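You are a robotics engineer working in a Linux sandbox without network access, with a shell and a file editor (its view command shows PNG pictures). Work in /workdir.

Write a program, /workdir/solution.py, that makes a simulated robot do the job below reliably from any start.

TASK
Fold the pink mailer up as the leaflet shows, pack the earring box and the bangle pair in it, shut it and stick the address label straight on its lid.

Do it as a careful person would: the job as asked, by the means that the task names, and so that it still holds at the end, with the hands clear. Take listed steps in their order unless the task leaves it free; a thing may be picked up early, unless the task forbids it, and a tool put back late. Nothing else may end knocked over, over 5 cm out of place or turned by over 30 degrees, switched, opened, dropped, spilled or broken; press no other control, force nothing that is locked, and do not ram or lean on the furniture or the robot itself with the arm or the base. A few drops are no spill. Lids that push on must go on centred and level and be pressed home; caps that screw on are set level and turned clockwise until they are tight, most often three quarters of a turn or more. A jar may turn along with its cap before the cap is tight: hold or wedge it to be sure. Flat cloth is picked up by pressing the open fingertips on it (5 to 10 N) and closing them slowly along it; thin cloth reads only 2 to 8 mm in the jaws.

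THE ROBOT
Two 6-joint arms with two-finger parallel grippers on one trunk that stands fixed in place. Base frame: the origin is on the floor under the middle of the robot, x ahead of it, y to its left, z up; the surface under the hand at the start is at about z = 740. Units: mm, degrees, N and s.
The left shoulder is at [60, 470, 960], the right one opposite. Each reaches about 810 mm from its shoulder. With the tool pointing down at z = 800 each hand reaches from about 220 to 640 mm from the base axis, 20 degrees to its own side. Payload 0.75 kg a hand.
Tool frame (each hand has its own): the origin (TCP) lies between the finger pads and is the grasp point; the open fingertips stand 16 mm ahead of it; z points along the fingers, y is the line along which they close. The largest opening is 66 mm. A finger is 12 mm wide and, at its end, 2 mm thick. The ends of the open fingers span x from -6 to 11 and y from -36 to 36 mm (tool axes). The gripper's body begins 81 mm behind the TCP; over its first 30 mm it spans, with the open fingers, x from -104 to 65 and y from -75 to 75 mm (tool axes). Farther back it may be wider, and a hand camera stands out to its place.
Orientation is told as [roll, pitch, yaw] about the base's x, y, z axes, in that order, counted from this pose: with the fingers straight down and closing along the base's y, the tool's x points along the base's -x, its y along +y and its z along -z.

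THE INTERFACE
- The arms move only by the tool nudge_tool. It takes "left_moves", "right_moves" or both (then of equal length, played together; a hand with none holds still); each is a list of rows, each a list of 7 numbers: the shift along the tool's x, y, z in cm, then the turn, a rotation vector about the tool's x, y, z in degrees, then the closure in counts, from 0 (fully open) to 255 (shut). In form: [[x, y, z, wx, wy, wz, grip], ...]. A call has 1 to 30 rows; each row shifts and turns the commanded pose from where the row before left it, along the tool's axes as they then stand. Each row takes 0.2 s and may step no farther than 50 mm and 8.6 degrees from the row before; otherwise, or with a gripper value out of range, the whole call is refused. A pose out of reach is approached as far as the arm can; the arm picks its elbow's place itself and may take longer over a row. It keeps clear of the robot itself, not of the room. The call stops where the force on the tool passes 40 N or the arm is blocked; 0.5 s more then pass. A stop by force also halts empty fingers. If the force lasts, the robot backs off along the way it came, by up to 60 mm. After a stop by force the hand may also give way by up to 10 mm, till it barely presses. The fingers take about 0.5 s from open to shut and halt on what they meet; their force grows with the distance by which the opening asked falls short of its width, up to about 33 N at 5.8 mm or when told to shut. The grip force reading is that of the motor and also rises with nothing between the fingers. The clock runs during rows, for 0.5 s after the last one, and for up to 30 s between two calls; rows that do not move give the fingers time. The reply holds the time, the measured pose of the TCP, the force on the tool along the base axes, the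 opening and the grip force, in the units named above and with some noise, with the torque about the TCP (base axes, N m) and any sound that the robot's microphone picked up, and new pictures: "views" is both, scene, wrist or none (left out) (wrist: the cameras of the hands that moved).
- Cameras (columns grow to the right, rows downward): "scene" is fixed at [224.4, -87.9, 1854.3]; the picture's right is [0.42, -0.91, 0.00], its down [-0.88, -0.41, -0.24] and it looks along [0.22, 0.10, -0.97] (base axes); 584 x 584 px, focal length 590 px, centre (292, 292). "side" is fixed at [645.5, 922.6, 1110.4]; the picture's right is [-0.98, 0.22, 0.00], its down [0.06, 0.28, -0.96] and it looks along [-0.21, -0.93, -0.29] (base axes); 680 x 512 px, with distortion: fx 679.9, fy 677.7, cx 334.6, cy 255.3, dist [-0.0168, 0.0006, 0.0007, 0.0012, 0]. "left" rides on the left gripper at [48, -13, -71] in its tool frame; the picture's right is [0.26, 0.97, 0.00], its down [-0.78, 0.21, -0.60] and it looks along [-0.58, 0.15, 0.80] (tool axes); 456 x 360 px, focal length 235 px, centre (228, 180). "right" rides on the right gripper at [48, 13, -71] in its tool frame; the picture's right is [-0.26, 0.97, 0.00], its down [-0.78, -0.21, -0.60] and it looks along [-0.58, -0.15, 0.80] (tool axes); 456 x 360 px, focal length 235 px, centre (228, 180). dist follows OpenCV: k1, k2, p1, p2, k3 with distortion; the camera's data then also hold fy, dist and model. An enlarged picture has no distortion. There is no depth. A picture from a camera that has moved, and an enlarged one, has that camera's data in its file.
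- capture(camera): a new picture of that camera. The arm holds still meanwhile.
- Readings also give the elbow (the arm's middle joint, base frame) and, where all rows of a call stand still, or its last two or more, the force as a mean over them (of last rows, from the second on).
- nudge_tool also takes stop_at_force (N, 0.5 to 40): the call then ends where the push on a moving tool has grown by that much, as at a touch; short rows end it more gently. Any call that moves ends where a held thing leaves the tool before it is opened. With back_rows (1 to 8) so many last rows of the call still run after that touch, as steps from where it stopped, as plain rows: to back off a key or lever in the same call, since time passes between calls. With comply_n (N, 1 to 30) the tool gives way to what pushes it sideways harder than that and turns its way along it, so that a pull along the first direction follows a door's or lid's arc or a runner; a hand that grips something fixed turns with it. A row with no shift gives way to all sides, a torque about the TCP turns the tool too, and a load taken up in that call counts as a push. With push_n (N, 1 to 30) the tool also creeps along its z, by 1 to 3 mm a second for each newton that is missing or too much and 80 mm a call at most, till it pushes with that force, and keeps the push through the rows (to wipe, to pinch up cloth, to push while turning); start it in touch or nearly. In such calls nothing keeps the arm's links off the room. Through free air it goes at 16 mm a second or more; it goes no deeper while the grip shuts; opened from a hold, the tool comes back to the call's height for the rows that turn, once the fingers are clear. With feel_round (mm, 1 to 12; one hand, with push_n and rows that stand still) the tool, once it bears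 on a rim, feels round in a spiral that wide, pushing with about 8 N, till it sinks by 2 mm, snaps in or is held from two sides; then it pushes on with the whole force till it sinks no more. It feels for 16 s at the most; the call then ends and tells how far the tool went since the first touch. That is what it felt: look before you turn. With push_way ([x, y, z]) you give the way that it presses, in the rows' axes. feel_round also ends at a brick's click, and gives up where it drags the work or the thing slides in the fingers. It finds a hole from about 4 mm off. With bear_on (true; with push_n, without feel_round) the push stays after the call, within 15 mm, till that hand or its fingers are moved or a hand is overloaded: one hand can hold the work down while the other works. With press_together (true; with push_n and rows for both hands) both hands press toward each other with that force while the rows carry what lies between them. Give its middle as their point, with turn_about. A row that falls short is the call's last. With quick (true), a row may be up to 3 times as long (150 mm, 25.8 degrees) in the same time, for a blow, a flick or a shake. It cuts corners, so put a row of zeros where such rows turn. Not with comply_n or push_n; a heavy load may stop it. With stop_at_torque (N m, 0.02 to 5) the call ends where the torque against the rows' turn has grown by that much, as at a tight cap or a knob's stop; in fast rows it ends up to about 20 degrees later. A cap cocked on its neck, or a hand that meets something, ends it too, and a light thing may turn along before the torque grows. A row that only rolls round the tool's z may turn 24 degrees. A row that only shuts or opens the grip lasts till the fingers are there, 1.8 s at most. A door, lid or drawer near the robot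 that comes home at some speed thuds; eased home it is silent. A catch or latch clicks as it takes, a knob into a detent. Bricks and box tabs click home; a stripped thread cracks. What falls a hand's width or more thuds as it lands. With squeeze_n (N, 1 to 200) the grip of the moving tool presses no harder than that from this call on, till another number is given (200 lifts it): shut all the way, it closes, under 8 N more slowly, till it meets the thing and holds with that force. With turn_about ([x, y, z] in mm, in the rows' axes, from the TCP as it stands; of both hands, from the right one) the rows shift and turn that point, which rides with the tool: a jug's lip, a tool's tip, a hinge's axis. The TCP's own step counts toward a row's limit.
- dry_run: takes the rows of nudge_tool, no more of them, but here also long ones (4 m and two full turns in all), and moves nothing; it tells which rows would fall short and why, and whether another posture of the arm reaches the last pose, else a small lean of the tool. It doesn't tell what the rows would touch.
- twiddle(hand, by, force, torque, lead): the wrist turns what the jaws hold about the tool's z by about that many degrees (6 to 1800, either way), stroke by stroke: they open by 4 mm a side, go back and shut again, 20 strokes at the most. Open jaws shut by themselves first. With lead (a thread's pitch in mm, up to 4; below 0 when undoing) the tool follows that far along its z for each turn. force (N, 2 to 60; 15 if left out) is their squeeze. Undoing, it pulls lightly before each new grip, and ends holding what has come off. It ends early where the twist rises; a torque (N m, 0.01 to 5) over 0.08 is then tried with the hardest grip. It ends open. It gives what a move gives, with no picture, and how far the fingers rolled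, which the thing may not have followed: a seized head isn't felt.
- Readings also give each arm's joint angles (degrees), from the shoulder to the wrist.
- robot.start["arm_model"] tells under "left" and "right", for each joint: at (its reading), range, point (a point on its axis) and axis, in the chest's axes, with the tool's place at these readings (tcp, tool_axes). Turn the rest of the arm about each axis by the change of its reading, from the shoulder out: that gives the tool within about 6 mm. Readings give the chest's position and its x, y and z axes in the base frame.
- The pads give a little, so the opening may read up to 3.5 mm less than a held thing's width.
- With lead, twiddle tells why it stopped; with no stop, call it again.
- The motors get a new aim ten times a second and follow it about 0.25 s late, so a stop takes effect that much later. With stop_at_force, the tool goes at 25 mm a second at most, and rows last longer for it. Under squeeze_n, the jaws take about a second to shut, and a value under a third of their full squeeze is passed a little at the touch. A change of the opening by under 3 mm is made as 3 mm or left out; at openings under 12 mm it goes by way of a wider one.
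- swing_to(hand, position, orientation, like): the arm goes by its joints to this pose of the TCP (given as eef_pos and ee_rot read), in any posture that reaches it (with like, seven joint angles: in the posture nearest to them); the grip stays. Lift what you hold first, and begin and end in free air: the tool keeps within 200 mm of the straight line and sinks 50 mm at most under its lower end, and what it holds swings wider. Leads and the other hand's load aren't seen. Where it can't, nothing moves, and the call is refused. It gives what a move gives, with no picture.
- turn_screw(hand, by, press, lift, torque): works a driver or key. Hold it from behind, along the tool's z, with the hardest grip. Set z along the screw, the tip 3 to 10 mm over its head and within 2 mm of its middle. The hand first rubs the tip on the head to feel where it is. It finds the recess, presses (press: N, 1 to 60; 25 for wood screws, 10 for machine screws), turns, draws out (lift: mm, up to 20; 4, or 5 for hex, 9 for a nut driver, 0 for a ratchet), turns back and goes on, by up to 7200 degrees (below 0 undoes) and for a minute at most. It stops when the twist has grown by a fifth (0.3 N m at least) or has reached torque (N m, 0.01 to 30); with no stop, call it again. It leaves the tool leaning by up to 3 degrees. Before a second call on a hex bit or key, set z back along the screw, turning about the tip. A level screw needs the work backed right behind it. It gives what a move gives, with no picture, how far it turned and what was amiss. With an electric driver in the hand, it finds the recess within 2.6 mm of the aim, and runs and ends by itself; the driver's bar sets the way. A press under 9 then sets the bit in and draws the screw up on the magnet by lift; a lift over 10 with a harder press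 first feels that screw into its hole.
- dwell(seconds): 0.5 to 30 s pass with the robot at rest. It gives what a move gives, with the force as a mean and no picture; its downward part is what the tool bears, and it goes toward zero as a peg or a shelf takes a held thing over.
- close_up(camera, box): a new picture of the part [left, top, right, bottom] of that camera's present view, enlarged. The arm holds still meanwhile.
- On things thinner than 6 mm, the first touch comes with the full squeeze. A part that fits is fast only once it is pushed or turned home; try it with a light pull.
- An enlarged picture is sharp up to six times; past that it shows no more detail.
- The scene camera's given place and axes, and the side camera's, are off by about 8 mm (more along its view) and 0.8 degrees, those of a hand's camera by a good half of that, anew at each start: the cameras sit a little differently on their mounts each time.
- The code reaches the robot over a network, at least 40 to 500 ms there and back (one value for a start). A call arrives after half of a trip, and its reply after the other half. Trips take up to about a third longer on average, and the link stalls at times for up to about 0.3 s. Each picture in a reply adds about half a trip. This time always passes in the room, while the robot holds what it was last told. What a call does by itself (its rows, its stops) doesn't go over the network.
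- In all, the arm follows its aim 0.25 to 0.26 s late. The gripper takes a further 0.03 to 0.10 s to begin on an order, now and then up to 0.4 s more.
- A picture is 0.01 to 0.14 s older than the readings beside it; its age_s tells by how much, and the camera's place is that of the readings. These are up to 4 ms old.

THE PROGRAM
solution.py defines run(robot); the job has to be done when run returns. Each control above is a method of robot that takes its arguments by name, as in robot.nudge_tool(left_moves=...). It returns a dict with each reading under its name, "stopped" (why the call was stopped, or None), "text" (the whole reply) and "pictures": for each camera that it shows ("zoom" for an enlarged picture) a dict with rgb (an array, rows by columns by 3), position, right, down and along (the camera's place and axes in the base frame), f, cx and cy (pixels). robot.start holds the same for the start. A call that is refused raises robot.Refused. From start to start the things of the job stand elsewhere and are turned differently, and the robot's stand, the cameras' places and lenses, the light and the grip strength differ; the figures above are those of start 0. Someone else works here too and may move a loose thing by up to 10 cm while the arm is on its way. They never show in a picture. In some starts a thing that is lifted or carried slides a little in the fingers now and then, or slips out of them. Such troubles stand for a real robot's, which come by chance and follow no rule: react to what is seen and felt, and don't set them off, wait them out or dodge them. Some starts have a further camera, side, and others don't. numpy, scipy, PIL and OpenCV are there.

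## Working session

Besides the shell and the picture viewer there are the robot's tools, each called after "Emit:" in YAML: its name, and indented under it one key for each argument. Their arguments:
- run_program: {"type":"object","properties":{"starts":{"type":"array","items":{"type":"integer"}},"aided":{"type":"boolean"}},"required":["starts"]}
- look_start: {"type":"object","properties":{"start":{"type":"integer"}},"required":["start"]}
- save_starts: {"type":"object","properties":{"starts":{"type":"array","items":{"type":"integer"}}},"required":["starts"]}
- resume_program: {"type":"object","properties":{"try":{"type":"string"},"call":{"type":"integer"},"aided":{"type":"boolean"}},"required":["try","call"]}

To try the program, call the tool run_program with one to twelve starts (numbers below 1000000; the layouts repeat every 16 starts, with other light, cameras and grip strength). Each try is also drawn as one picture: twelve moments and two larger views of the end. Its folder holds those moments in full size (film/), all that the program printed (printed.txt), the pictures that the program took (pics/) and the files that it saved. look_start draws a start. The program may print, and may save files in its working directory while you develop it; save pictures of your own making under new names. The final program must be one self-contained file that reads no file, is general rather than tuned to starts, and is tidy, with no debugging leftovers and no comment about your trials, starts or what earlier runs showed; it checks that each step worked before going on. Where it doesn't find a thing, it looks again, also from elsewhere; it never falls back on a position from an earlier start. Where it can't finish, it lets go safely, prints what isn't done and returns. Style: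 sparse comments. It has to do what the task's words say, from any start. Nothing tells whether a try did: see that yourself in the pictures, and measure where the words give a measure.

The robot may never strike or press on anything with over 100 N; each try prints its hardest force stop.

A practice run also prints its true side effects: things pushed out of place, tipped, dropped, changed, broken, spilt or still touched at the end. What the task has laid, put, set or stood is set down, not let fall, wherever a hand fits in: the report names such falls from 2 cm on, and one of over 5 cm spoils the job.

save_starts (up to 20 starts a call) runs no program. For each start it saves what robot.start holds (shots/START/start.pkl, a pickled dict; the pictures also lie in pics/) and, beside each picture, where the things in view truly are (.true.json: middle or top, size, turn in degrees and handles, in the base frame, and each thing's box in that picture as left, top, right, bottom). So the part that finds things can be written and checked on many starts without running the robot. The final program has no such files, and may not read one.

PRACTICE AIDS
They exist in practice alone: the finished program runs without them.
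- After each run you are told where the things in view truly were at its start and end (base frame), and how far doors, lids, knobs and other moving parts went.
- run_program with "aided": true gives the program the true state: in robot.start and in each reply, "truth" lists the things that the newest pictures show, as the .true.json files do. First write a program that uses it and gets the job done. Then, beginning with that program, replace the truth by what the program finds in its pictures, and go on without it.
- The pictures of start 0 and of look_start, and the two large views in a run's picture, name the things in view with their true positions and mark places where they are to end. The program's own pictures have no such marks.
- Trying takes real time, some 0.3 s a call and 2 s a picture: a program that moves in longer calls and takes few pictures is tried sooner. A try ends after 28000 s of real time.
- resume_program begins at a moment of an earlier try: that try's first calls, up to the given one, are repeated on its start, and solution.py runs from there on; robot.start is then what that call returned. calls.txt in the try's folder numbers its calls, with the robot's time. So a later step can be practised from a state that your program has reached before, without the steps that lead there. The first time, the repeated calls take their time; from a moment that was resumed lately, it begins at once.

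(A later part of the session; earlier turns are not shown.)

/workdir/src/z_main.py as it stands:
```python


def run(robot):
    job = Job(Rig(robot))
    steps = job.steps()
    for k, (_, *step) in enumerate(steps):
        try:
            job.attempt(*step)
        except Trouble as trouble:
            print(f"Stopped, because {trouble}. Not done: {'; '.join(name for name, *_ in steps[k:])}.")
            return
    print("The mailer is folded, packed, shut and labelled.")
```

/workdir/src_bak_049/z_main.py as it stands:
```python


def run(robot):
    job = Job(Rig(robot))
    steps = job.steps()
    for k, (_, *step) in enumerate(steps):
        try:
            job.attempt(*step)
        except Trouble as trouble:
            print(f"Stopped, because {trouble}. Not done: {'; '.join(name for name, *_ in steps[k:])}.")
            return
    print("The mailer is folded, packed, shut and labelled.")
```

```bash
cd /workdir && ls && wc -l src/*.py && cat build.py && cat x/full.py
```

```text
a.png
build.py
dev.py
geo.py
kin.py
lay.py
lg.py
lib0.py
m1.txt
m2.txt
mock.py
mont.py
nn.sh
nt.sh
off.py
old
pics
rect.py
runs
sh2.sh
shots
show.sh
solution.py
src
src_bak_049
start0
t1.py
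t10.py
t11.py
t12.py
t13.py
t14.py
t15.py
t16.py
t17.py
t18.py
t19.py
t2.py
t3.py
t4.py
t5.py
t6.py
t7.py
t8.py
t9.py
t_find.py
vis0.py
x
  376 src/a_core.py
  338 src/b_mailer.py
   85 src/c_things.py
  390 src/d_hand.py
  461 src/e_job.py
   12 src/z_main.py
 1662 total
"""build.py EXPERIMENT.py [RUN_DIR STATE] | build.py final"""
import sys,glob,base64,zlib
src=''.join(open(f).read() for f in sorted(glob.glob('src/[a-y]_*.py')))
if sys.argv[1]=='final':
    out=src+open('src/z_main.py').read()
else:
    st=''
    if len(sys.argv)>2:
        st=base64.b64encode(zlib.compress(open(f'runs/{sys.argv[2]}/state_{sys.argv[3]}.pkl','rb').read())).decode()
        print([l.strip() for l in open(f'runs/{sys.argv[2]}/states.txt') if l.split()[0]==sys.argv[3]])
    out=src+'\nCHECK=1\n'+open('dev.py').read()+f'\nSTATE="{st}"\n'+open(sys.argv[1]).read()
compile(out,'solution.py','exec')
open('solution.py','w').write(out)
PEEK[0]=False
FIRST,LAST=0,99
def experiment(job):
    for k,(name,*step) in enumerate(job.steps()):
        if FIRST<=k<=LAST:
            note('==',k,name,LOG[-1]['reply'].get('t') if LOG else ''); job.mark(f's{k}'); job.attempt(*step)
```

```bash
cd /workdir && cat src/a_core.py
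```

```text
"""Fold the pink mailer, pack it, shut it and label it."""
import itertools
import re
from collections import namedtuple
from contextlib import suppress

import cv2
import numpy as np
from scipy.optimize import least_squares
from scipy.spatial.distance import cdist
from scipy.spatial.transform import Rotation

TABLE = 740.0
CARD = 2.9
TIP = np.array([3.5, 0.0, 16.0])
OPEN = 66.0
X, Y, Z = np.eye(3)

Pose = namedtuple("Pose", "p R gap")


class Trouble(Exception):
    """A step that could not be done."""


def turn(vector):
    return Rotation.from_rotvec(np.array(vector, float), degrees=True).as_matrix()


def turn_of(matrix):
    return Rotation.from_matrix(matrix).as_rotvec(degrees=True)


def spin(axis, degrees):
    c, s = cosd(degrees), sind(degrees)
    x, y, z = axis
    cross = np.array([[0, -z, y], [z, 0, -x], [-y, x, 0]])
    return c * np.eye(3) + s * cross + (1 - c) * np.outer(axis, axis)


def cosd(degrees):
    return np.cos(np.radians(degrees))


def sind(degrees):
    return np.sin(np.radians(degrees))


def atand(y, x):
    return np.degrees(np.arctan2(y, x))


def wrap(degrees, period=360):
    return (degrees + period / 2) % period - period / 2


def norm(v):
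    return float(np.linalg.norm(v))


def unit(v):
    return np.asarray(v, float) / norm(v)


def axes(z, x):
    """Tool axes with the fingers along z and the tool's x as near to x as can be."""
    z = unit(z)
    x = unit(np.asarray(x, float) - z * np.dot(x, z))
    return np.column_stack([x, np.cross(z, x), z])


DOWN = axes(-Z, -X)
UNTWISTED = np.array([0, 0, 90, 0, 45, 0])


def blend(a, b, t):
    return Pose(a.p + t * (b.p - a.p), a.R @ turn(t * turn_of(a.R.T @ b.R)), a.gap + t * (b.gap - a.gap))


def shifted(pose, by):
    return pose._replace(p=pose.p + by)


# ---------------------------------------------------------------- the arms

class Arm:
    """Kinematics, calibration and friction of one arm. Poses are those of the fingertips' middle."""

    LOW = np.array([-175, -104, 2, -175, -105, -175])
    HIGH = np.array([175, 70, 178, 175, 126, 175])
    SOFT = np.array([0.65, 0.25, 0.27, 0.6, 0.5, 4.5])
    UPPER, FORE, HAND = np.array([60.0, 0, 300]), 300.0, 199.75

    def __init__(self, name, start):
        self.name = name
        self.side = 1 if name == "left" else -1
        self.shoulder = np.array(start["arm_model"][name]["point"][1]) + np.round(start["chest position"])
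        self.offset = np.zeros(6)
        self.give = np.array([0, 0.108, 0.12, 0.8, 0.5, 0] if self.side > 0 else [0, 0.131, 0.06, 0.8, 0.85, 0])
        self.read(start)
        p, R = self.forward(self.q)
        camera = Camera.of(start["pictures"][name])
        self.mount = R.T @ camera.R, R.T @ (camera.p - p)
        self.restart(self.q, self.q, self.width)

    def chain(self, q):
        """TCP, tool axes, and each joint's point and axis."""
        R = spin(Z, -self.side * q[0])
        hinge = R[:, 1]
        R = R @ spin(Y, q[1])
        elbow = self.shoulder + R @ self.UPPER
        R = R @ spin(Y, q[2])
        fore = R[:, 2]
        wrist = elbow + self.FORE * fore
        R = R @ spin(Z, -self.side * q[3])
        pitch = R[:, 1]
        R = R @ spin(Y, q[4]) @ spin(Z, -self.side * q[5])
        points = np.array([self.shoulder, self.shoulder, elbow, wrist, wrist, wrist])
        ways = np.array([-self.side * Z, hinge, hinge, -self.side * fore, pitch, -self.side * R[:, 2]])
        return wrist + self.HAND * R[:, 2], R, points, ways

    def forward(self, q):
        return self.chain(q)[:2]

    def wrist_to(self, point):
        """The first three joints' angles that bring the wrist to this point."""
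        d = point - self.shoulder
        upper, reach = norm(self.UPPER), norm(d)
        if not 60 < reach < upper + self.FORE - 2:
            raise Trouble(f"out of the {self.name} arm's reach")
        kink = atand(self.UPPER[0], self.UPPER[2])
        bend = np.degrees(np.arccos((reach ** 2 - upper ** 2 - self.FORE ** 2) / (2 * upper * self.FORE)))
        lift = atand(np.hypot(d[0], d[1]), d[2]) - atand(self.FORE * sind(bend), upper + self.FORE * cosd(bend))
        return [-self.side * atand(d[1], d[0]), lift - kink, bend + kink]

    def solve(self, p, R, branch):
        """Joint angles for a pose of the TCP, with the wrist bent to the side that the branch's sign tells."""
        arm = self.wrist_to(p - self.HAND * R[:, 2])
        W = (spin(Z, -self.side * arm[0]) @ spin(Y, arm[1] + arm[2])).T @ R
        roll, twist = -self.side * atand(W[1, 2], W[0, 2]), -self.side * atand(W[2, 1], -W[2, 0])
        pitch = atand(np.hypot(W[0, 2], W[1, 2]), W[2, 2])
        return np.array(arm + ([roll, pitch, twist] if branch > 0 else [wrap(roll + 180), -pitch, wrap(twist + 180)]))

    def joints(self, pose, like=None):
        """The readings, like the given or present ones, at which the fingertips truly stand at a pose.

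        At a joint's limit the hand's turn gives a little.
        """
        like = self.q_goal if like is None else like
        q = self.solve(pose.p - pose.R @ TIP, pose.R, like[4]) - self.offset
        if self.slack(like + wrap(q - like)) > -10:
            q = like + wrap(q - like)
        if self.slack(q) < -10:
            raise Trouble(f"beyond the {self.name} arm's joint limits")
        for _ in range(6 if self.slack(q) < 2 else 0):
            q = np.clip(q, self.LOW + 2, self.HIGH - 2)
            R = self.pose_at(q, 0).R
            q[:3] = self.wrist_to(pose.p - R @ (TIP + self.HAND * Z)) - self.offset[:3]
        return q

    def slack(self, q):
        return np.minimum(q - self.LOW, self.HIGH - q).min()

    def entry(self, poses):
        """The joints at the first pose from which the hand can pass through them all; on the present branch if it will do."""
        def track(branch):
            q = np.unwrap([self.solve(pose.p - pose.R @ TIP, pose.R, branch) - self.offset for pose in poses], period=360, axis=0)
            return q - 360 * np.round(q.mean(0) / 360)

        present, other = track(self.q_goal[4]), track(-self.q_goal[4])
        return self.joints(poses[0], (present if self.slack(present) > min(25, self.slack(other)) else other)[0])

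    def pose_at(self, q, gap):
        p, R = self.forward(q + self.offset)
        return Pose(p + R @ TIP, R, gap)

    def read(self, reply):
        R = Rotation.from_euler("xyz", reply[self.name + "_ee_rot"], degrees=True).as_matrix() @ DOWN
        rough = np.delete(reply[self.name + "_joint angles"], 2)
        fine = self.solve(np.array(reply[self.name + "_eef_pos"]), R, rough[4])
        self.q = (rough + fine) / 2 if abs(fine - rough).max() < 1 else rough
        self.width = reply[self.name + "_width"]
        self.force = np.array(reply[self.name + "_contact_force"])

    @property
    def here(self):
        return self.pose_at(self.q, self.width)

    @property
    def miss(self):
        return self.here.p - self.goal.p

    def restart(self, q_goal, q_aim, gap):
        self.aim = self.forward(q_aim)
        self.q_goal, self.goal = q_goal, self.pose_at(q_goal, gap)
        self.lean = np.zeros(6)
        self.trim = np.zeros(6)

    def weight(self, q):
        """Each joint's torque from the arm's own weight, N m."""
        _, R, points, ways = self.chain(q)
        shoulder, elbow, wrist = points[1:4]
        fore = (wrist - elbow) / self.FORE
        parts = [(0.8, shoulder + 0.72 * (elbow - shoulder), 1), (0.79, elbow + 106 * fore, 2),
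                 (0.32, elbow + 251 * fore, 3), (0.41, wrist + 47 * R[:, 2], 4), (0.7, wrist + R @ [-20, 0, 111], 5)]
        torque = np.zeros(6)
        for mass, centre, last in parts:
            lever = centre - points
            torque[:last + 1] += (9.81e-3 * mass * (ways[:, 1] * lever[:, 0] - ways[:, 0] * lever[:, 1]))[:last + 1]
        return torque

    def command(self, q):
        """The motors' aim that brings the joints to q against weight and friction."""
        self.lean = np.clip(self.lean + (q - self.q_goal) / 0.12, -1, 1)
        self.q_goal = q
        load = self.weight(q)
        friction = np.array([0.29, 0.25 + 0.046 * abs(load[1]), 0.4, 0.15, 0.12, 0.24])
        return np.clip(q - self.give * load + self.lean * friction + self.trim, self.LOW + 0.5, self.HIGH - 0.5)

    def pressing(self, pose, force):
        """The pose to aim at for the fingertips to stay at `pose` and push with this force."""
        q = self.joints(pose)
        *_, points, ways = self.chain(q + self.offset)
        torque = (ways * np.cross((pose.p - points) / 1000, force)).sum(1)
        return self.pose_at(q + self.SOFT * torque, pose.gap)

    def row(self, q, gap):
        p, R = self.forward(self.command(q))
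        old_p, old_R = self.aim
        self.aim = p, R
        grip = int(round(255 * (1 - np.clip(gap, 0, OPEN) / OPEN)))
        return (old_R.T @ (p - old_p) / 10).tolist() + turn_of(old_R.T @ R).tolist() + [grip]

    def correct(self):
        """Take what the joints still lack into the next command."""
        lack = self.q_goal - self.q
        for j in np.flatnonzero(abs(lack) > [0.06, 0.06, 0.08, 0.15, 0.15, 0.3]):
            self.trim[j] = np.clip(self.trim[j] + 0.8 * lack[j], -1.2, 1.2)
            self.lean[j] = np.sign(lack[j])

    def camera(self, picture):
        p, R = self.forward(self.q + self.offset)
        return Camera.of(picture)._replace(R=R @ self.mount[0], p=p + R @ self.mount[1])


class Camera(namedtuple("Camera", "R p f centre rgb")):
    @classmethod
    def of(cls, picture):
        u, _, v = np.linalg.svd(np.column_stack([picture["right"], picture["down"], picture["along"]]))
        return cls(u @ v, np.array(picture["position"], float), picture["f"],
                   np.array([picture["cx"], picture["cy"]]), picture["rgb"])

    def project(self, points):
        d = (points - self.p) @ self.R
        return self.centre + self.f * d[..., :2] / np.maximum(d[..., 2:], 1)

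    def cast(self, pixels, z):
        """Where the rays through these pixels meet the level plane at z."""
        d = (np.asarray(pixels, float) - self.centre) / self.f
        d = np.concatenate([d, np.ones_like(d[..., :1])], -1) @ self.R.T
        return self.p + d * (z - self.p[2]) / d[..., 2:]

    def moved(self, x):
        return self._replace(R=turn(x[3:6]) @ self.R, p=self.p + x[:3])


class Rig:
    """Both arms and the cameras."""

    def __init__(self, robot):
        self.robot = robot
        self.left, self.right = self.arms = Arm("left", robot.start), Arm("right", robot.start)
        self.scene = Camera.of(robot.start["pictures"]["scene"])
        self.heard = ""

    def call(self, name, **arguments):
        try:
            reply = getattr(self.robot, name)(**arguments)
        except self.robot.Refused as refusal:
            raise Trouble(f"{name} was refused: {refusal}") from refusal
        self.heard += reply["text"]
        if "left_eef_pos" in reply:
            for arm in self.arms:
                arm.read(reply)
        return reply

    def aim_at(self, arm, p, R, like):
        """Set the motors' aim outright; nudges only tell its changes, and a stop loses it."""
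        angles = Rotation.from_matrix(R @ DOWN).as_euler("xyz", degrees=True)
        for _ in range(3):
            if not self.call("swing_to", hand=arm.name, position=p.tolist(), orientation=angles.tolist(),
                             like=np.insert(like, 2, 0).tolist())["stopped"]:
                return
        raise Trouble(f"the {arm.name} arm is blocked")

    def swing(self, arm, q):
        """Go to these joint angles in one swing."""
        aim = np.clip(q - arm.give * arm.weight(q), arm.LOW + 0.5, arm.HIGH - 0.5)
        self.aim_at(arm, *arm.forward(aim), aim)
        arm.restart(q, aim, arm.goal.gap)

    def play(self, tracks, **options):
        """Run lists of (joints, gap), one entry for each row. A stop for a lost hold is left to the fingers' width to judge."""
        count, done = max(map(len, tracks.values())), 0
        rows, aims = {}, {arm: [arm.aim] * count for arm in self.arms}
        for arm, track in tracks.items():
            rows[arm], aims[arm] = zip(*((arm.row(*entry), arm.aim) for entry in track + track[-1:] * (count - len(track))))
            arm.goal = arm.pose_at(*track[-1])
        while done < count:
            moves = {arm.name + "_moves": list(rows[arm][done:done + 30]) for arm in tracks}
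            reply = self.call("nudge_tool", views="none", **moves, **options)
            slipped = re.search(r"row (\d+).*left the tool", reply["text"])
            done += int(slipped[1]) if slipped else 30
            if slipped:
                for arm in self.arms:
                    self.aim_at(arm, *aims[arm][done - 1], arm.q)
            elif reply["stopped"] or "out of reach" in reply["text"]:
                raise Trouble(f"the arm was stopped: {reply['stopped']}")

    def move(self, ways, step=5.0, rest=0, **options):
        """Lead each arm through its poses, `step` mm a row; the arms pass their n-th poses together."""
        ways = {arm: [arm.goal] + ([way] if isinstance(way, Pose) else list(way)) for arm, way in ways.items()}
        tracks = {arm: [(arm.q_goal, arm.goal.gap)] for arm in ways}
        pace = min(1.5 + step / 3, 6.5)
        for k in range(1, max(map(len, ways.values()))):
            legs = {arm: (way[min(k - 1, len(way) - 1)], way[min(k, len(way) - 1)]) for arm, way in ways.items()}
            count = max(max(norm(b.p - a.p) / step, norm(turn_of(a.R.T @ b.R)) / pace,
                            abs(arm.joints(b) - tracks[arm][-1][0]).max() / (1.2 * pace), abs(b.gap - a.gap) / (3 * step))
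                        for arm, (a, b) in legs.items())
            count = max(1, int(np.ceil(count - 0.05)))
            for arm, (a, b) in legs.items():
                for t in np.arange(1, count + 1) / count:
                    pose = blend(a, b, t)
                    q = arm.joints(pose)
                    if abs(q - tracks[arm][-1][0]).max() > 60:
                        raise Trouble(f"the {arm.name} wrist would have to flip")
                    tracks[arm].append((q, pose.gap))
        self.play({arm: track[1:] + track[-1:] * rest for arm, track in tracks.items()}, **options)

    def travel(self, goals):
        """Take each arm through free air, by its joints, to these (joint angles, gap)."""
        def fits(count):
            for arm, (q, _) in goals.items():
                way = [arm.forward(at) for at in np.linspace(arm.q_goal, q, count + 1)]
                if any(norm(b[0] - a[0]) > 36 or norm(turn_of(a[1].T @ b[1])) > 7.2 for a, b in zip(way, way[1:])):
                    return False
            return True

        least = max(int(abs(q - arm.q_goal).max() / 9) + 1 for arm, (q, _) in goals.items())
        count = next(count for count in itertools.count(least) if fits(count))
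        self.play({arm: [(at, gap) for at in np.linspace(arm.q_goal, q, count + 1)[1:]] for arm, (q, gap) in goals.items()})

    def settle(self, arm):
        """Work off what friction leaves between the fingertips and their goal, unless something is in their way."""
        for _ in range(3):
            if norm(arm.miss) < 0.8 or norm(arm.force) > 9:
                return
            arm.correct()
            self.play({arm: [(arm.q_goal, arm.goal.gap)] * 2})

    def look(self, arm):
        self.play({arm: [(arm.q_goal, arm.goal.gap)]})
        return arm.camera(self.call("capture", camera=arm.name)["pictures"][arm.name])

    def overview(self, points=None):
        """A picture of the scene camera, enlarged to take in these points."""
        if points is None:
            picture = self.call("capture", camera="scene")["pictures"]["scene"]
        else:
            pixels = self.scene.project(np.asarray(points))
            size = np.array(self.scene.rgb.shape[1::-1])
            half = np.clip(np.ptp(pixels, axis=0).max() / 2, size.min() / 12, size.min() / 2)
            middle = np.clip((pixels.min(0) + pixels.max(0)) / 2, half, size - half)
            box = [int(v) for v in np.r_[middle - half, middle + half]]
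            picture = self.call("close_up", camera="scene", box=box)["pictures"]["zoom"]
        return Camera.of(picture)._replace(R=self.scene.R, p=self.scene.p)
```

```bash
cd /workdir && cat src/b_mailer.py src/c_things.py
```

```text
# ---------------------------------------------------------------- the mailer's shape

def both_halves(half):
    return half + [(-x, y) for x, y in half[::-1]]


def blank_panels():
    """Each panel's parent, a point and the way of its crease, and its outline on the flat blank.

    The mailer's own axes: x to its right, y to its back, z up from the table under the floor's middle.
    """
    ear = [(80, 54.5), (122.8, 54.5), (126.9, 58.6), (126.9, 96.4), (102, 110.7), (80, 112.2)]
    wing = [(72.4, 116.8), (80.8, 117.6), (89.5, 121.3), (98.7, 127), (107.9, 135.5), (116.6, 145.7),
            (125.6, 158.8), (125.6, 188.3), (72.4, 207.2)]
    panels = {
        "floor": (None, (0, 0), X, both_halves([(83.3, -51.5), (83.3, 51.5)])),
        "front": ("floor", (0, -51.5), -X,
                  both_halves([(0.01, -103.5), (7.6, -106.6), (10.7, -114.2), (80, -114.2), (80, -51.5)])),
        "back": ("floor", (0, 51.5), X, both_halves([(80, 51.5), (80, 114.6)])),
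        "lid": ("back", (0, 114.6), X, both_halves([(72.4, 114.6), (72.4, 214.3)])),
        "tuck": ("lid", (0, 214.3), X,
                 both_halves([(67.2, 214.3), (67.2, 248.5), (65.5, 257), (61.2, 264), (54.3, 268.5), (44.6, 270.7)])),
    }
    for s in (1, -1):
        sided = {
            "outer": ("floor", 83.3, [(83.3, -51.5), (89, -52.8), (146.2, -52.8), (146.2, 52.8), (89, 52.8), (83.3, 51.5)]),
            "top": (("outer", s), 146.2, [(146.2, -48.7), (153.2, -48.7), (153.2, 48.7), (146.2, 48.7)]),
            "inner": (("top", s), 153.2, [(153.2, -48.7), (213.2, -45.8), (213.2, -10.2), (216, -8.5), (216, 8.5),
                                          (213.2, 10.2), (213.2, 45.8), (153.2, 48.7)]),
            "front ear": ("front", 80, [(x, -y) for x, y in ear[::-1]]),
            "back ear": ("back", 80, ear),
            "wing": ("lid", 72.4, wing),
        }
        for name, (parent, crease, outline) in sided.items():
            panels[name, s] = (parent, (s * crease, 0), -s * Y, [(s * x, y) for x, y in outline[::s]])
    return {name: (parent, np.array([*point, CARD / 2]), way, np.array(outline, float))
            for name, (parent, point, way, outline) in panels.items()}


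PANELS = blank_panels()
SLOTS = [np.array([(x - 2.3, -10.8), (x - 2.3, 10.8), (x + 2.3, 10.8), (x + 2.3, -10.8)]) for x in (76.5, -76.5)]


def flat_cells():
    """The blank in cells of 1 mm that hold their panel's number from 1; cell [i, j] is at x = j - 230, y = i - 130."""
    cells = np.zeros((420, 460), np.uint8)
    for number, (*_, outline) in enumerate(PANELS.values(), 1):
        cv2.fillPoly(cells, [np.int32(np.round((outline + [230, 130]) * 16))], number, shift=4)
    return cv2.fillPoly(cells, [np.int32(slot + [230.5, 130.5]) for slot in SLOTS], 0)


def panel_edges(spacing=4.0):
    """Points along the panels' outlines on the flat blank, the edges' ways, their panels and which edges are cut."""
    edges = []
    for number, (name, (parent, _, _, outline)) in enumerate(PANELS.items()):
        joined = [np.float32(panel[3]) for other, panel in PANELS.items() if other == parent or panel[0] == name]
        for ring in [outline] + (SLOTS if name == "floor" else []):
            for a, b in zip(ring, np.roll(ring, -1, 0)):
                count = int(norm(b - a) / spacing)
                for t in (np.arange(count) + 0.5) / count:
                    point = a + t * (b - a)
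                    cut = all(cv2.pointPolygonTest(other, tuple(point), True) < -0.3 for other in joined)
                    edges.append(([*point, CARD / 2], [*unit(b - a), 0], number, cut))
    return map(np.array, zip(*edges))


CELLS = flat_cells()
EDGE_POINTS, EDGE_WAYS, EDGE_PANELS, EDGE_CUT = panel_edges()


class Place:
    """Where a thing stands and how it is turned."""

    z = TABLE

    def __init__(self, x, y, yaw, z=TABLE):
        self.x, self.y, self.yaw, self.z = x, y, yaw, z
        self.R = spin(Z, yaw)

    @property
    def p(self):
        return np.array([self.x, self.y, self.z])

    def at(self, points):
        return np.asarray(points, float) @ self.R.T + self.p

    def own(self, points):
        return (np.asarray(points, float) - self.p) @ self.R


class Mailer(Place):
    """Where the mailer stands and how far each crease is folded."""

    def __init__(self, x, y, yaw, folds=None):
        super().__init__(x, y, yaw)
        self.folds = dict.fromkeys(PANELS, 0.0) | (folds or {})

    def folded(self, folds):
        return Mailer(self.x, self.y, self.yaw, self.folds | folds)

    def moved(self, by, creases=()):
        """Shifted and turned by the first three numbers, and with these creases folded on by the others."""
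        folds = {name: self.folds[name] + more for name, more in zip(creases, by[3:])}
        return Mailer(self.x + by[0], self.y + by[1], self.yaw + by[2], self.folds | folds)

    def lid_hinge(self):
        """The middle of the lid's crease in the mailer's axes, and the lid's angle from the back."""
        back = self.folds["back"]
        return np.array([0, 51.5 + 63.1 * cosd(back), CARD / 2 + 63.1 * sind(back)]), back + self.folds["lid"]

    def frames(self):
        """For each panel, the turn and shift that take the flat blank's points to the base frame."""
        found = {None: (self.R, self.at([0, 0, 0]))}
        for name, (parent, point, way, _) in PANELS.items():
            R, p = found[parent]
            fold = spin(way, self.folds[name])
            found[name] = R @ fold, p + R @ (point - fold @ point)
        return [np.array(part) for part in zip(*(found[name] for name in PANELS))]

    def edges(self, eye):
        """Edge points and ways with the pink on their left as the eye sees them: of the near faces, then the far."""
        R, p = (part[EDGE_PANELS] for part in self.frames())
        points = np.einsum("nij,nj->ni", R, EDGE_POINTS) + p
        face = np.sign(((eye - points) * R[:, :, 2]).sum(1))[:, None]
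        ways, half = face * np.einsum("nij,nj->ni", R, EDGE_WAYS), face * CARD / 2 * R[:, :, 2]
        return np.vstack([points + half, points - half]), np.vstack([ways, -ways])

    def depth(self, eye, points):
        """The share of the way from the eye to each point at which card is first met."""
        R, p = self.frames()
        start = np.einsum("kji,kj->ki", R, eye - p)[:, None]
        way = (points - eye) @ R
        share = (CARD / 2 - start[..., 2]) / way[..., 2]
        cell = np.clip(np.round(start + share[..., None] * way)[..., :2] + [230, 130], 0, [459, 419]).astype(int)
        met = CELLS[cell[..., 1], cell[..., 0]] == np.arange(1, len(PANELS) + 1)[:, None]
        return np.where(met & (share > 0), share, np.inf).min(0)

    def showing(self, eye):
        """At which edge points the eye sees pink give way to the room or to the pale cut of the card."""
        (near, far), (ways, _) = (np.split(part, 2) for part in self.edges(eye))
        out = np.cross(ways, eye - near)
        out /= np.linalg.norm(out, axis=1)[:, None]
        cut = EDGE_CUT & (((far - near) * out).sum(1) > 1.2)
        clear = 1 - 6 / np.linalg.norm(near - eye, axis=1)
        over, before, beyond = (self.depth(eye, at) for at in ((near + far) / 2 + 0.7 * out, near - out, far + 2 * out))
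        return np.r_[np.isfinite(before) & (cut | np.isinf(beyond)), np.isfinite(beyond) & cut] & np.tile(over > clear, 2)


def hanging_on(creases):
    """Which edge points move with these creases."""
    moving = set(creases)
    for name, (parent, *_) in PANELS.items():
        if parent in moving:
            moving.add(name)
    return np.tile(np.array([name in moving for name in PANELS])[EDGE_PANELS], 2)


# ---------------------------------------------------------------- seeing the mailer

CELL = 4.0


def sample(image, pixels, outside=np.nan):
    pixels = np.clip(pixels - 0.5, -9, 9999).astype(np.float32)
    return cv2.remap(image, pixels[..., 0], pixels[..., 1], cv2.INTER_LINEAR,
                     borderMode=cv2.BORDER_CONSTANT, borderValue=[outside] * 3)


def smooth(rgb, sigma=0.7):
    return cv2.GaussianBlur(rgb.astype(np.float32), (0, 0), sigma)


def log_colours(rgb):
    return np.moveaxis(np.log(smooth(rgb) + 12), -1, 0)


def search(camera, image, z, pattern, reach, yaws, method=cv2.TM_CCORR):
    """How well a pattern(x, y) fits the image at best, laid on the level plane at z, and where."""
    xs, ys = np.arange(-220.0, 980, CELL), np.arange(-780.0, 780, CELL)
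    grid = np.dstack([*np.meshgrid(xs, ys), np.full((len(ys), len(xs)), z)])
    level = sample(np.float32(image), camera.project(grid), 0)
    cells = int(reach / CELL)
    j, i = np.meshgrid(*[CELL * np.arange(-cells, cells + 1)] * 2)
    best = (-np.inf,)
    for yaw in yaws:
        turned = np.float32(pattern(i * sind(yaw) + j * cosd(yaw), i * cosd(yaw) - j * sind(yaw)))
        _, score, _, place = cv2.minMaxLoc(cv2.matchTemplate(level, turned, method))
        best = max(best, (score, yaw, place))
    score, yaw, (column, row) = best
    return score, Place(xs[column + cells], ys[row + cells], wrap(yaw), z)


def find_mailer(camera, mailer):
    """The mailer, folded as it is and seen about as at its last place, anywhere in the picture; or None."""
    cells = np.zeros((700, 700), np.uint8)
    for R, p, (*_, outline) in zip(*mailer.frames(), PANELS.values()):
        shadow = mailer.own(camera.cast(camera.project(outline @ R[:, :2].T + p), TABLE))
        cv2.fillPoly(cells, [np.int32(shadow[:, :2] + 350)], 1)
    shape = np.float32(2.5 * cells - 1.5 * cv2.dilate(cells, np.ones((29, 29), np.uint8)))
    r, g, b = log_colours(camera.rgb)
    pink = np.where(camera.rgb.max(2) > 95, np.clip((r + b - 2 * g - 0.05) / 0.12, -1, 1), 0)
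    turns = 180 if mailer.folds["back"] < 45 else 45
    score, place = search(camera, pink, TABLE, lambda x, y: sample(shape, np.dstack([x, y]) + 350.5, 0), 288,
                          mailer.yaw + np.arange(-turns, turns, 3))
    return Mailer(place.x, place.y, place.yaw, mailer.folds) if score * CELL ** 2 > 0.3 * cells.sum() else None


def pink_image(rgb):
    """Pinkness for finding edges, with gaps where the dark robot is in the way."""
    image = smooth(rgb) @ np.float32([1, -2, 1])
    dark = cv2.morphologyEx(np.uint8(rgb.max(2) < 75), cv2.MORPH_OPEN, np.ones((5, 5)))
    image[cv2.dilate(dark, np.ones((5, 5))) > 0] = np.nan
    return image


def edge_falls(camera, image, points, ways, reach):
    """Each edge point's pixel and way out, steps along that way, and how much the image falls off at each."""
    pixels = camera.project(points)
    along = camera.project(points + 0.2 * ways) - pixels
    out = np.column_stack([-along[:, 1], along[:, 0]]) / np.maximum(np.hypot(*along.T), 1e-9)[:, None]
    steps = np.arange(-reach - 1.5, reach + 1.6, 0.25)
    values = sample(image, pixels[:, None] + out[:, None] * steps[:, None])
    return pixels, out, steps[4:-4], values[:, :-8] - values[:, 8:]


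def seek_edges(camera, image, points, ways, reach, least=16):
    """For each point of an outline, the nearby pixel where the image falls off outward, and the way out."""
    pixels, out, steps, fall = edge_falls(camera, image, points, ways, reach)
    fall = np.nan_to_num(fall)
    at, most = fall.argmax(1), fall.max(1)
    share = np.clip(fall - 0.6 * most[:, None], 0, None) * (abs(steps - steps[at, None]) < 2)
    offset = share @ steps / np.maximum(share.sum(1), 1e-9)
    return pixels + out * offset[:, None], out, (most > least) & (at > 0) & (at < len(steps) - 1)


def fit_edges(view, image, shown, doubt, reaches):
    """The numbers x for which view(x), a camera with edge points and ways, fits the image, and which points fit."""
    x = np.zeros(len(doubt))
    for reach in reaches:
        camera, points, ways = view(x)
        chosen = np.flatnonzero(shown(x))
        targets, out, ok = seek_edges(camera, image, points[chosen], ways[chosen], reach)

        def misses(x):
            camera, points, _ = view(x)
            return np.r_[((camera.project(points[chosen]) - targets) * out).sum(1)[ok], x / doubt]

        miss = misses(x)
        slope = np.column_stack([(misses(x + 0.01 * way) - miss) / 0.01 for way in np.eye(len(x))])
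        fit = least_squares(lambda new: miss + slope @ (new - x), x, lambda _: slope.copy(), (-2 * doubt, 2 * doubt),
                            loss="cauchy", f_scale=max(0.4, reach / 6), x_scale=doubt)
        x = fit.x
    return x, chosen[ok][abs(fit.fun[:-len(x)]) < reach / 3]


def locate_camera(camera, mailer, reaches):
    """The camera's pose that fits the mailer's outline, and how many of its points fit."""
    edges, shown = mailer.edges(camera.p), mailer.showing(camera.p)
    x, fitting = fit_edges(lambda x: (camera.moved(x), *edges), pink_image(camera.rgb), lambda _: shown,
                           np.repeat((30, 6), 3), reaches)
    return camera.moved(x), len(fitting)


def likeness(camera, image, mailer, chosen):
    """How well the picture bears out these of the mailer's edge points; those that it shows at one place count as one."""
    shown = chosen & mailer.showing(camera.p)
    if not shown.any():
        return 0.0
    points, ways = mailer.edges(camera.p)
    pixels, out, _, fall = edge_falls(camera, image, points[shown], ways[shown], 1.0)
    places = np.hstack([pixels * norm(camera.p - mailer.at([0, 0, 0])) / camera.f, 3 * out])
    crowd = np.clip(1 - cdist(places, places) / 4, 0, 1).sum(1)
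    return np.nansum((np.clip(fall.max(1) / 25, 0, 1) - 0.4) / crowd)


def locate_mailer(camera, mailer, spans=None, reach=12.0):
    """The mailer's place, and the folds of some creases within their spans; also the share of its edges that fit."""
    spans = spans or {}
    creases = [name for name in PANELS if name in spans]
    image, eye = pink_image(camera.rgb), camera.p
    scale = camera.f / norm(eye - mailer.at([0, 0, 0]))

    def refined(start, free, chosen, reach):
        x, fitting = fit_edges(lambda x: (camera, *start.moved(x, free).edges(eye)), image,
                               lambda x: chosen & start.moved(x, free).showing(eye),
                               np.r_[reach, reach, reach / 2, [2] * len(free)],
                               np.maximum(scale * np.geomspace(reach, 1.8, 2 + int(reach / 4)), 2))
        return start.moved(x, free), fitting

    mailer, fitting = refined(mailer, [], ~hanging_on(creases), reach)
    for k, name in enumerate(creases):
        chosen = ~hanging_on(creases[k + 1:])
        expected = mailer.folds[name]
        step = 0.7 if name in ("back", "lid") else 1.5
        mailer = max((mailer.folded({name: fold}) for fold in np.arange(*spans[name], step)),
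                     key=lambda m: likeness(camera, image, m, chosen) - 0.03 * abs(m.folds[name] - expected))
    if creases:
        mailer, fitting = refined(mailer, creases, True, 2.5)
    in_view = np.isfinite(sample(image, camera.project(mailer.edges(eye)[0][None, mailer.showing(eye)])))
    return mailer, len(fitting) / max(in_view.sum(), 60)


def locate_hand_camera(camera, mailer):
    tries = [locate_camera(camera.moved(np.r_[0, 0, 0, lean]), mailer, (25, 18, 12, 8, 5, 3))
             for lean in (0 * X, 3.5 * X, -3.5 * X, 3.5 * Y, -3.5 * Y, 4 * Z, -4 * Z)]
    return locate_camera(max(tries, key=lambda t: t[1])[0], mailer, (3, 2))


def calibrate(arms, mailer, sights):
    """Fit the joints' offsets, the cameras' mounts and the blank's place to (arm, joints, camera) sights."""
    doubt = np.r_[np.tile([0.8, 0.6, 0.6, 2.5, 1.5, 3, 5, 5, 5, 0.3, 0.3, 0.3], len(arms)), 20, 20, 4]

    def unpack(y):
        x = y * doubt
        found = {arm: (v[:6], (turn(v[9:]) @ arm.mount[0], arm.mount[1] + v[6:9]))
                 for arm, v in zip(arms, x[:-3].reshape(-1, 12))}
        return found, Mailer(mailer.x + x[-3], mailer.y + x[-2], mailer.yaw + x[-1])

    def misses(y):
        found, placed = unpack(y)
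        rest = []
        for arm, q, camera in sights:
            offset, mount = found[arm]
            p, R = arm.forward(q + offset)
            rest += [(placed.at(mailer.own(camera.p)) - p - R @ mount[1]) / 0.5,
                     turn_of(placed.R @ mailer.R.T @ camera.R @ (R @ mount[0]).T) / 0.12]
        return np.concatenate(rest + [y])

    fit = least_squares(misses, least_squares(misses, np.zeros(len(doubt))).x, loss="soft_l1", f_scale=2)
    found, placed = unpack(fit.x)
    if np.median(abs(fit.fun[:-len(doubt)])) > 2:
        raise Trouble("the hands' pictures of the blank do not agree")
    for arm, (offset, mount) in found.items():
        arm.offset, arm.mount = offset, mount
        arm.goal = arm.pose_at(arm.q_goal, arm.goal.gap)
    return placed


# ---------------------------------------------------------------- seeing the goods and the label

BOARD = TABLE + 11
FEEDER = TABLE + 75

Shape = namedtuple("Shape", "name corners height tint")


def purple(rgb):
    r, g, b = log_colours(rgb)
    return np.clip(np.minimum(r, b) - g, 0, 0.5) * 200


def teal(rgb):
    r, g, b = log_colours(rgb)
    return np.clip(np.minimum(g, b) - r + 0.2, 0, 0.9) * 110


def white(rgb):
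    return smooth(rgb).min(2)


def rectangle(half, near, far):
    return np.array([(-half, near, 0), (half, near, 0), (half, far, 0), (-half, far, 0)], float)


EARRING_BOX = Shape("earring box", rectangle(25, -25, 25), 19, purple)
BANGLES = Shape("bangle pair", np.array([(30.8 * cosd(a), 30.8 * sind(a), 0) for a in range(0, 360, 10)]), 19, teal)
LABEL = Shape("address label", rectangle(25, -35, 35), 0, white)
PINCH = np.array([12, -26, 0])
HELD_LABEL = LABEL._replace(corners=LABEL.corners + np.outer((LABEL.corners - PINCH) @ [0.24, -0.145, 0], Z))


def rim(corners, spacing=3.0):
    """Points along a closed outline, and its way at each."""
    sides = [(a, b, int(norm(b - a) / spacing)) for a, b in zip(corners, np.roll(corners, -1, 0))]
    pairs = [(a + (k + 0.5) / count * (b - a), unit(b - a)) for a, b, count in sides for k in range(count)]
    return np.array(pairs).transpose(1, 0, 2)


def locate_shape(camera, shape, place, reach, span=0):
    """The place near the given one where the shape's outline fits the picture, and the share of it that fits.

    Its size in the picture may raise or lower it within the span.
    """
    points, ways = rim(shape.corners)
    facing = (np.cross(ways, Z) * (place.own(camera.p) - points)).sum(1) > 0
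    points[~facing, 2] += shape.height
    middle = place.at(shape.height / 2 * Z)
    scale = camera.f / norm(camera.p - middle)

    def moved(x):
        p = place.p + [x[0], x[1], 0]
        p = p + x[3] * (camera.p - p - shape.height / 2 * Z)
        return Place(p[0], p[1], place.yaw + x[2], p[2])

    blot = cv2.getStructuringElement(cv2.MORPH_ELLIPSE, [int(2 * scale) * 2 + 1] * 2)
    x, fitting = fit_edges(lambda x: (camera, moved(x).at(points), ways @ moved(x).R.T),
                           cv2.morphologyEx(shape.tint(camera.rgb), cv2.MORPH_CLOSE, blot), lambda _: np.ones(len(points)),
                           np.array([reach, reach, 2 * reach, 0.06]), np.maximum(scale * np.geomspace(reach, 2.4, 5), 2.5))
    x[3] = np.clip(x[3], *np.array([-span, span]) / abs(camera.p - middle)[2])
    return moved(x), len(fitting) / len(points)


def on_feeder(x, y):
    """The colours of the label on its feeder, seen from above."""
    colours = np.where(((abs(x) < 56) & (y > -4))[..., None], (65, 68, 72), (170, 125, 75))
    return np.where(((abs(x) < 25) & (abs(y) < 35))[..., None], 210, colours)


def find_shape(camera, shape, z, span=0):
    """Where in the picture a shape stands with its foot at z, or within the span of that; or None."""
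    if shape is LABEL:
        score, place = search(camera, camera.rgb, z, on_feeder, 56, range(0, 360, 10), cv2.TM_CCOEFF_NORMED)
        seen, yaws = score > 0.6, [place.yaw]
    else:
        score, place = search(camera, shape.tint(camera.rgb) > 55, z + 10, lambda x, y: np.clip(4 - np.hypot(x, y) / 11, 0, 1), 44, [0])
        seen, yaws = score > 15, (0, 30, 60)
    if not seen:
        return None
    place = max((locate_shape(camera, shape, Place(place.x, place.y, yaw, z), 10) for yaw in yaws), key=lambda fit: fit[1])[0]
    place, share = locate_shape(camera, shape, place, 4, span)
    return place if share > 0.55 else None
```

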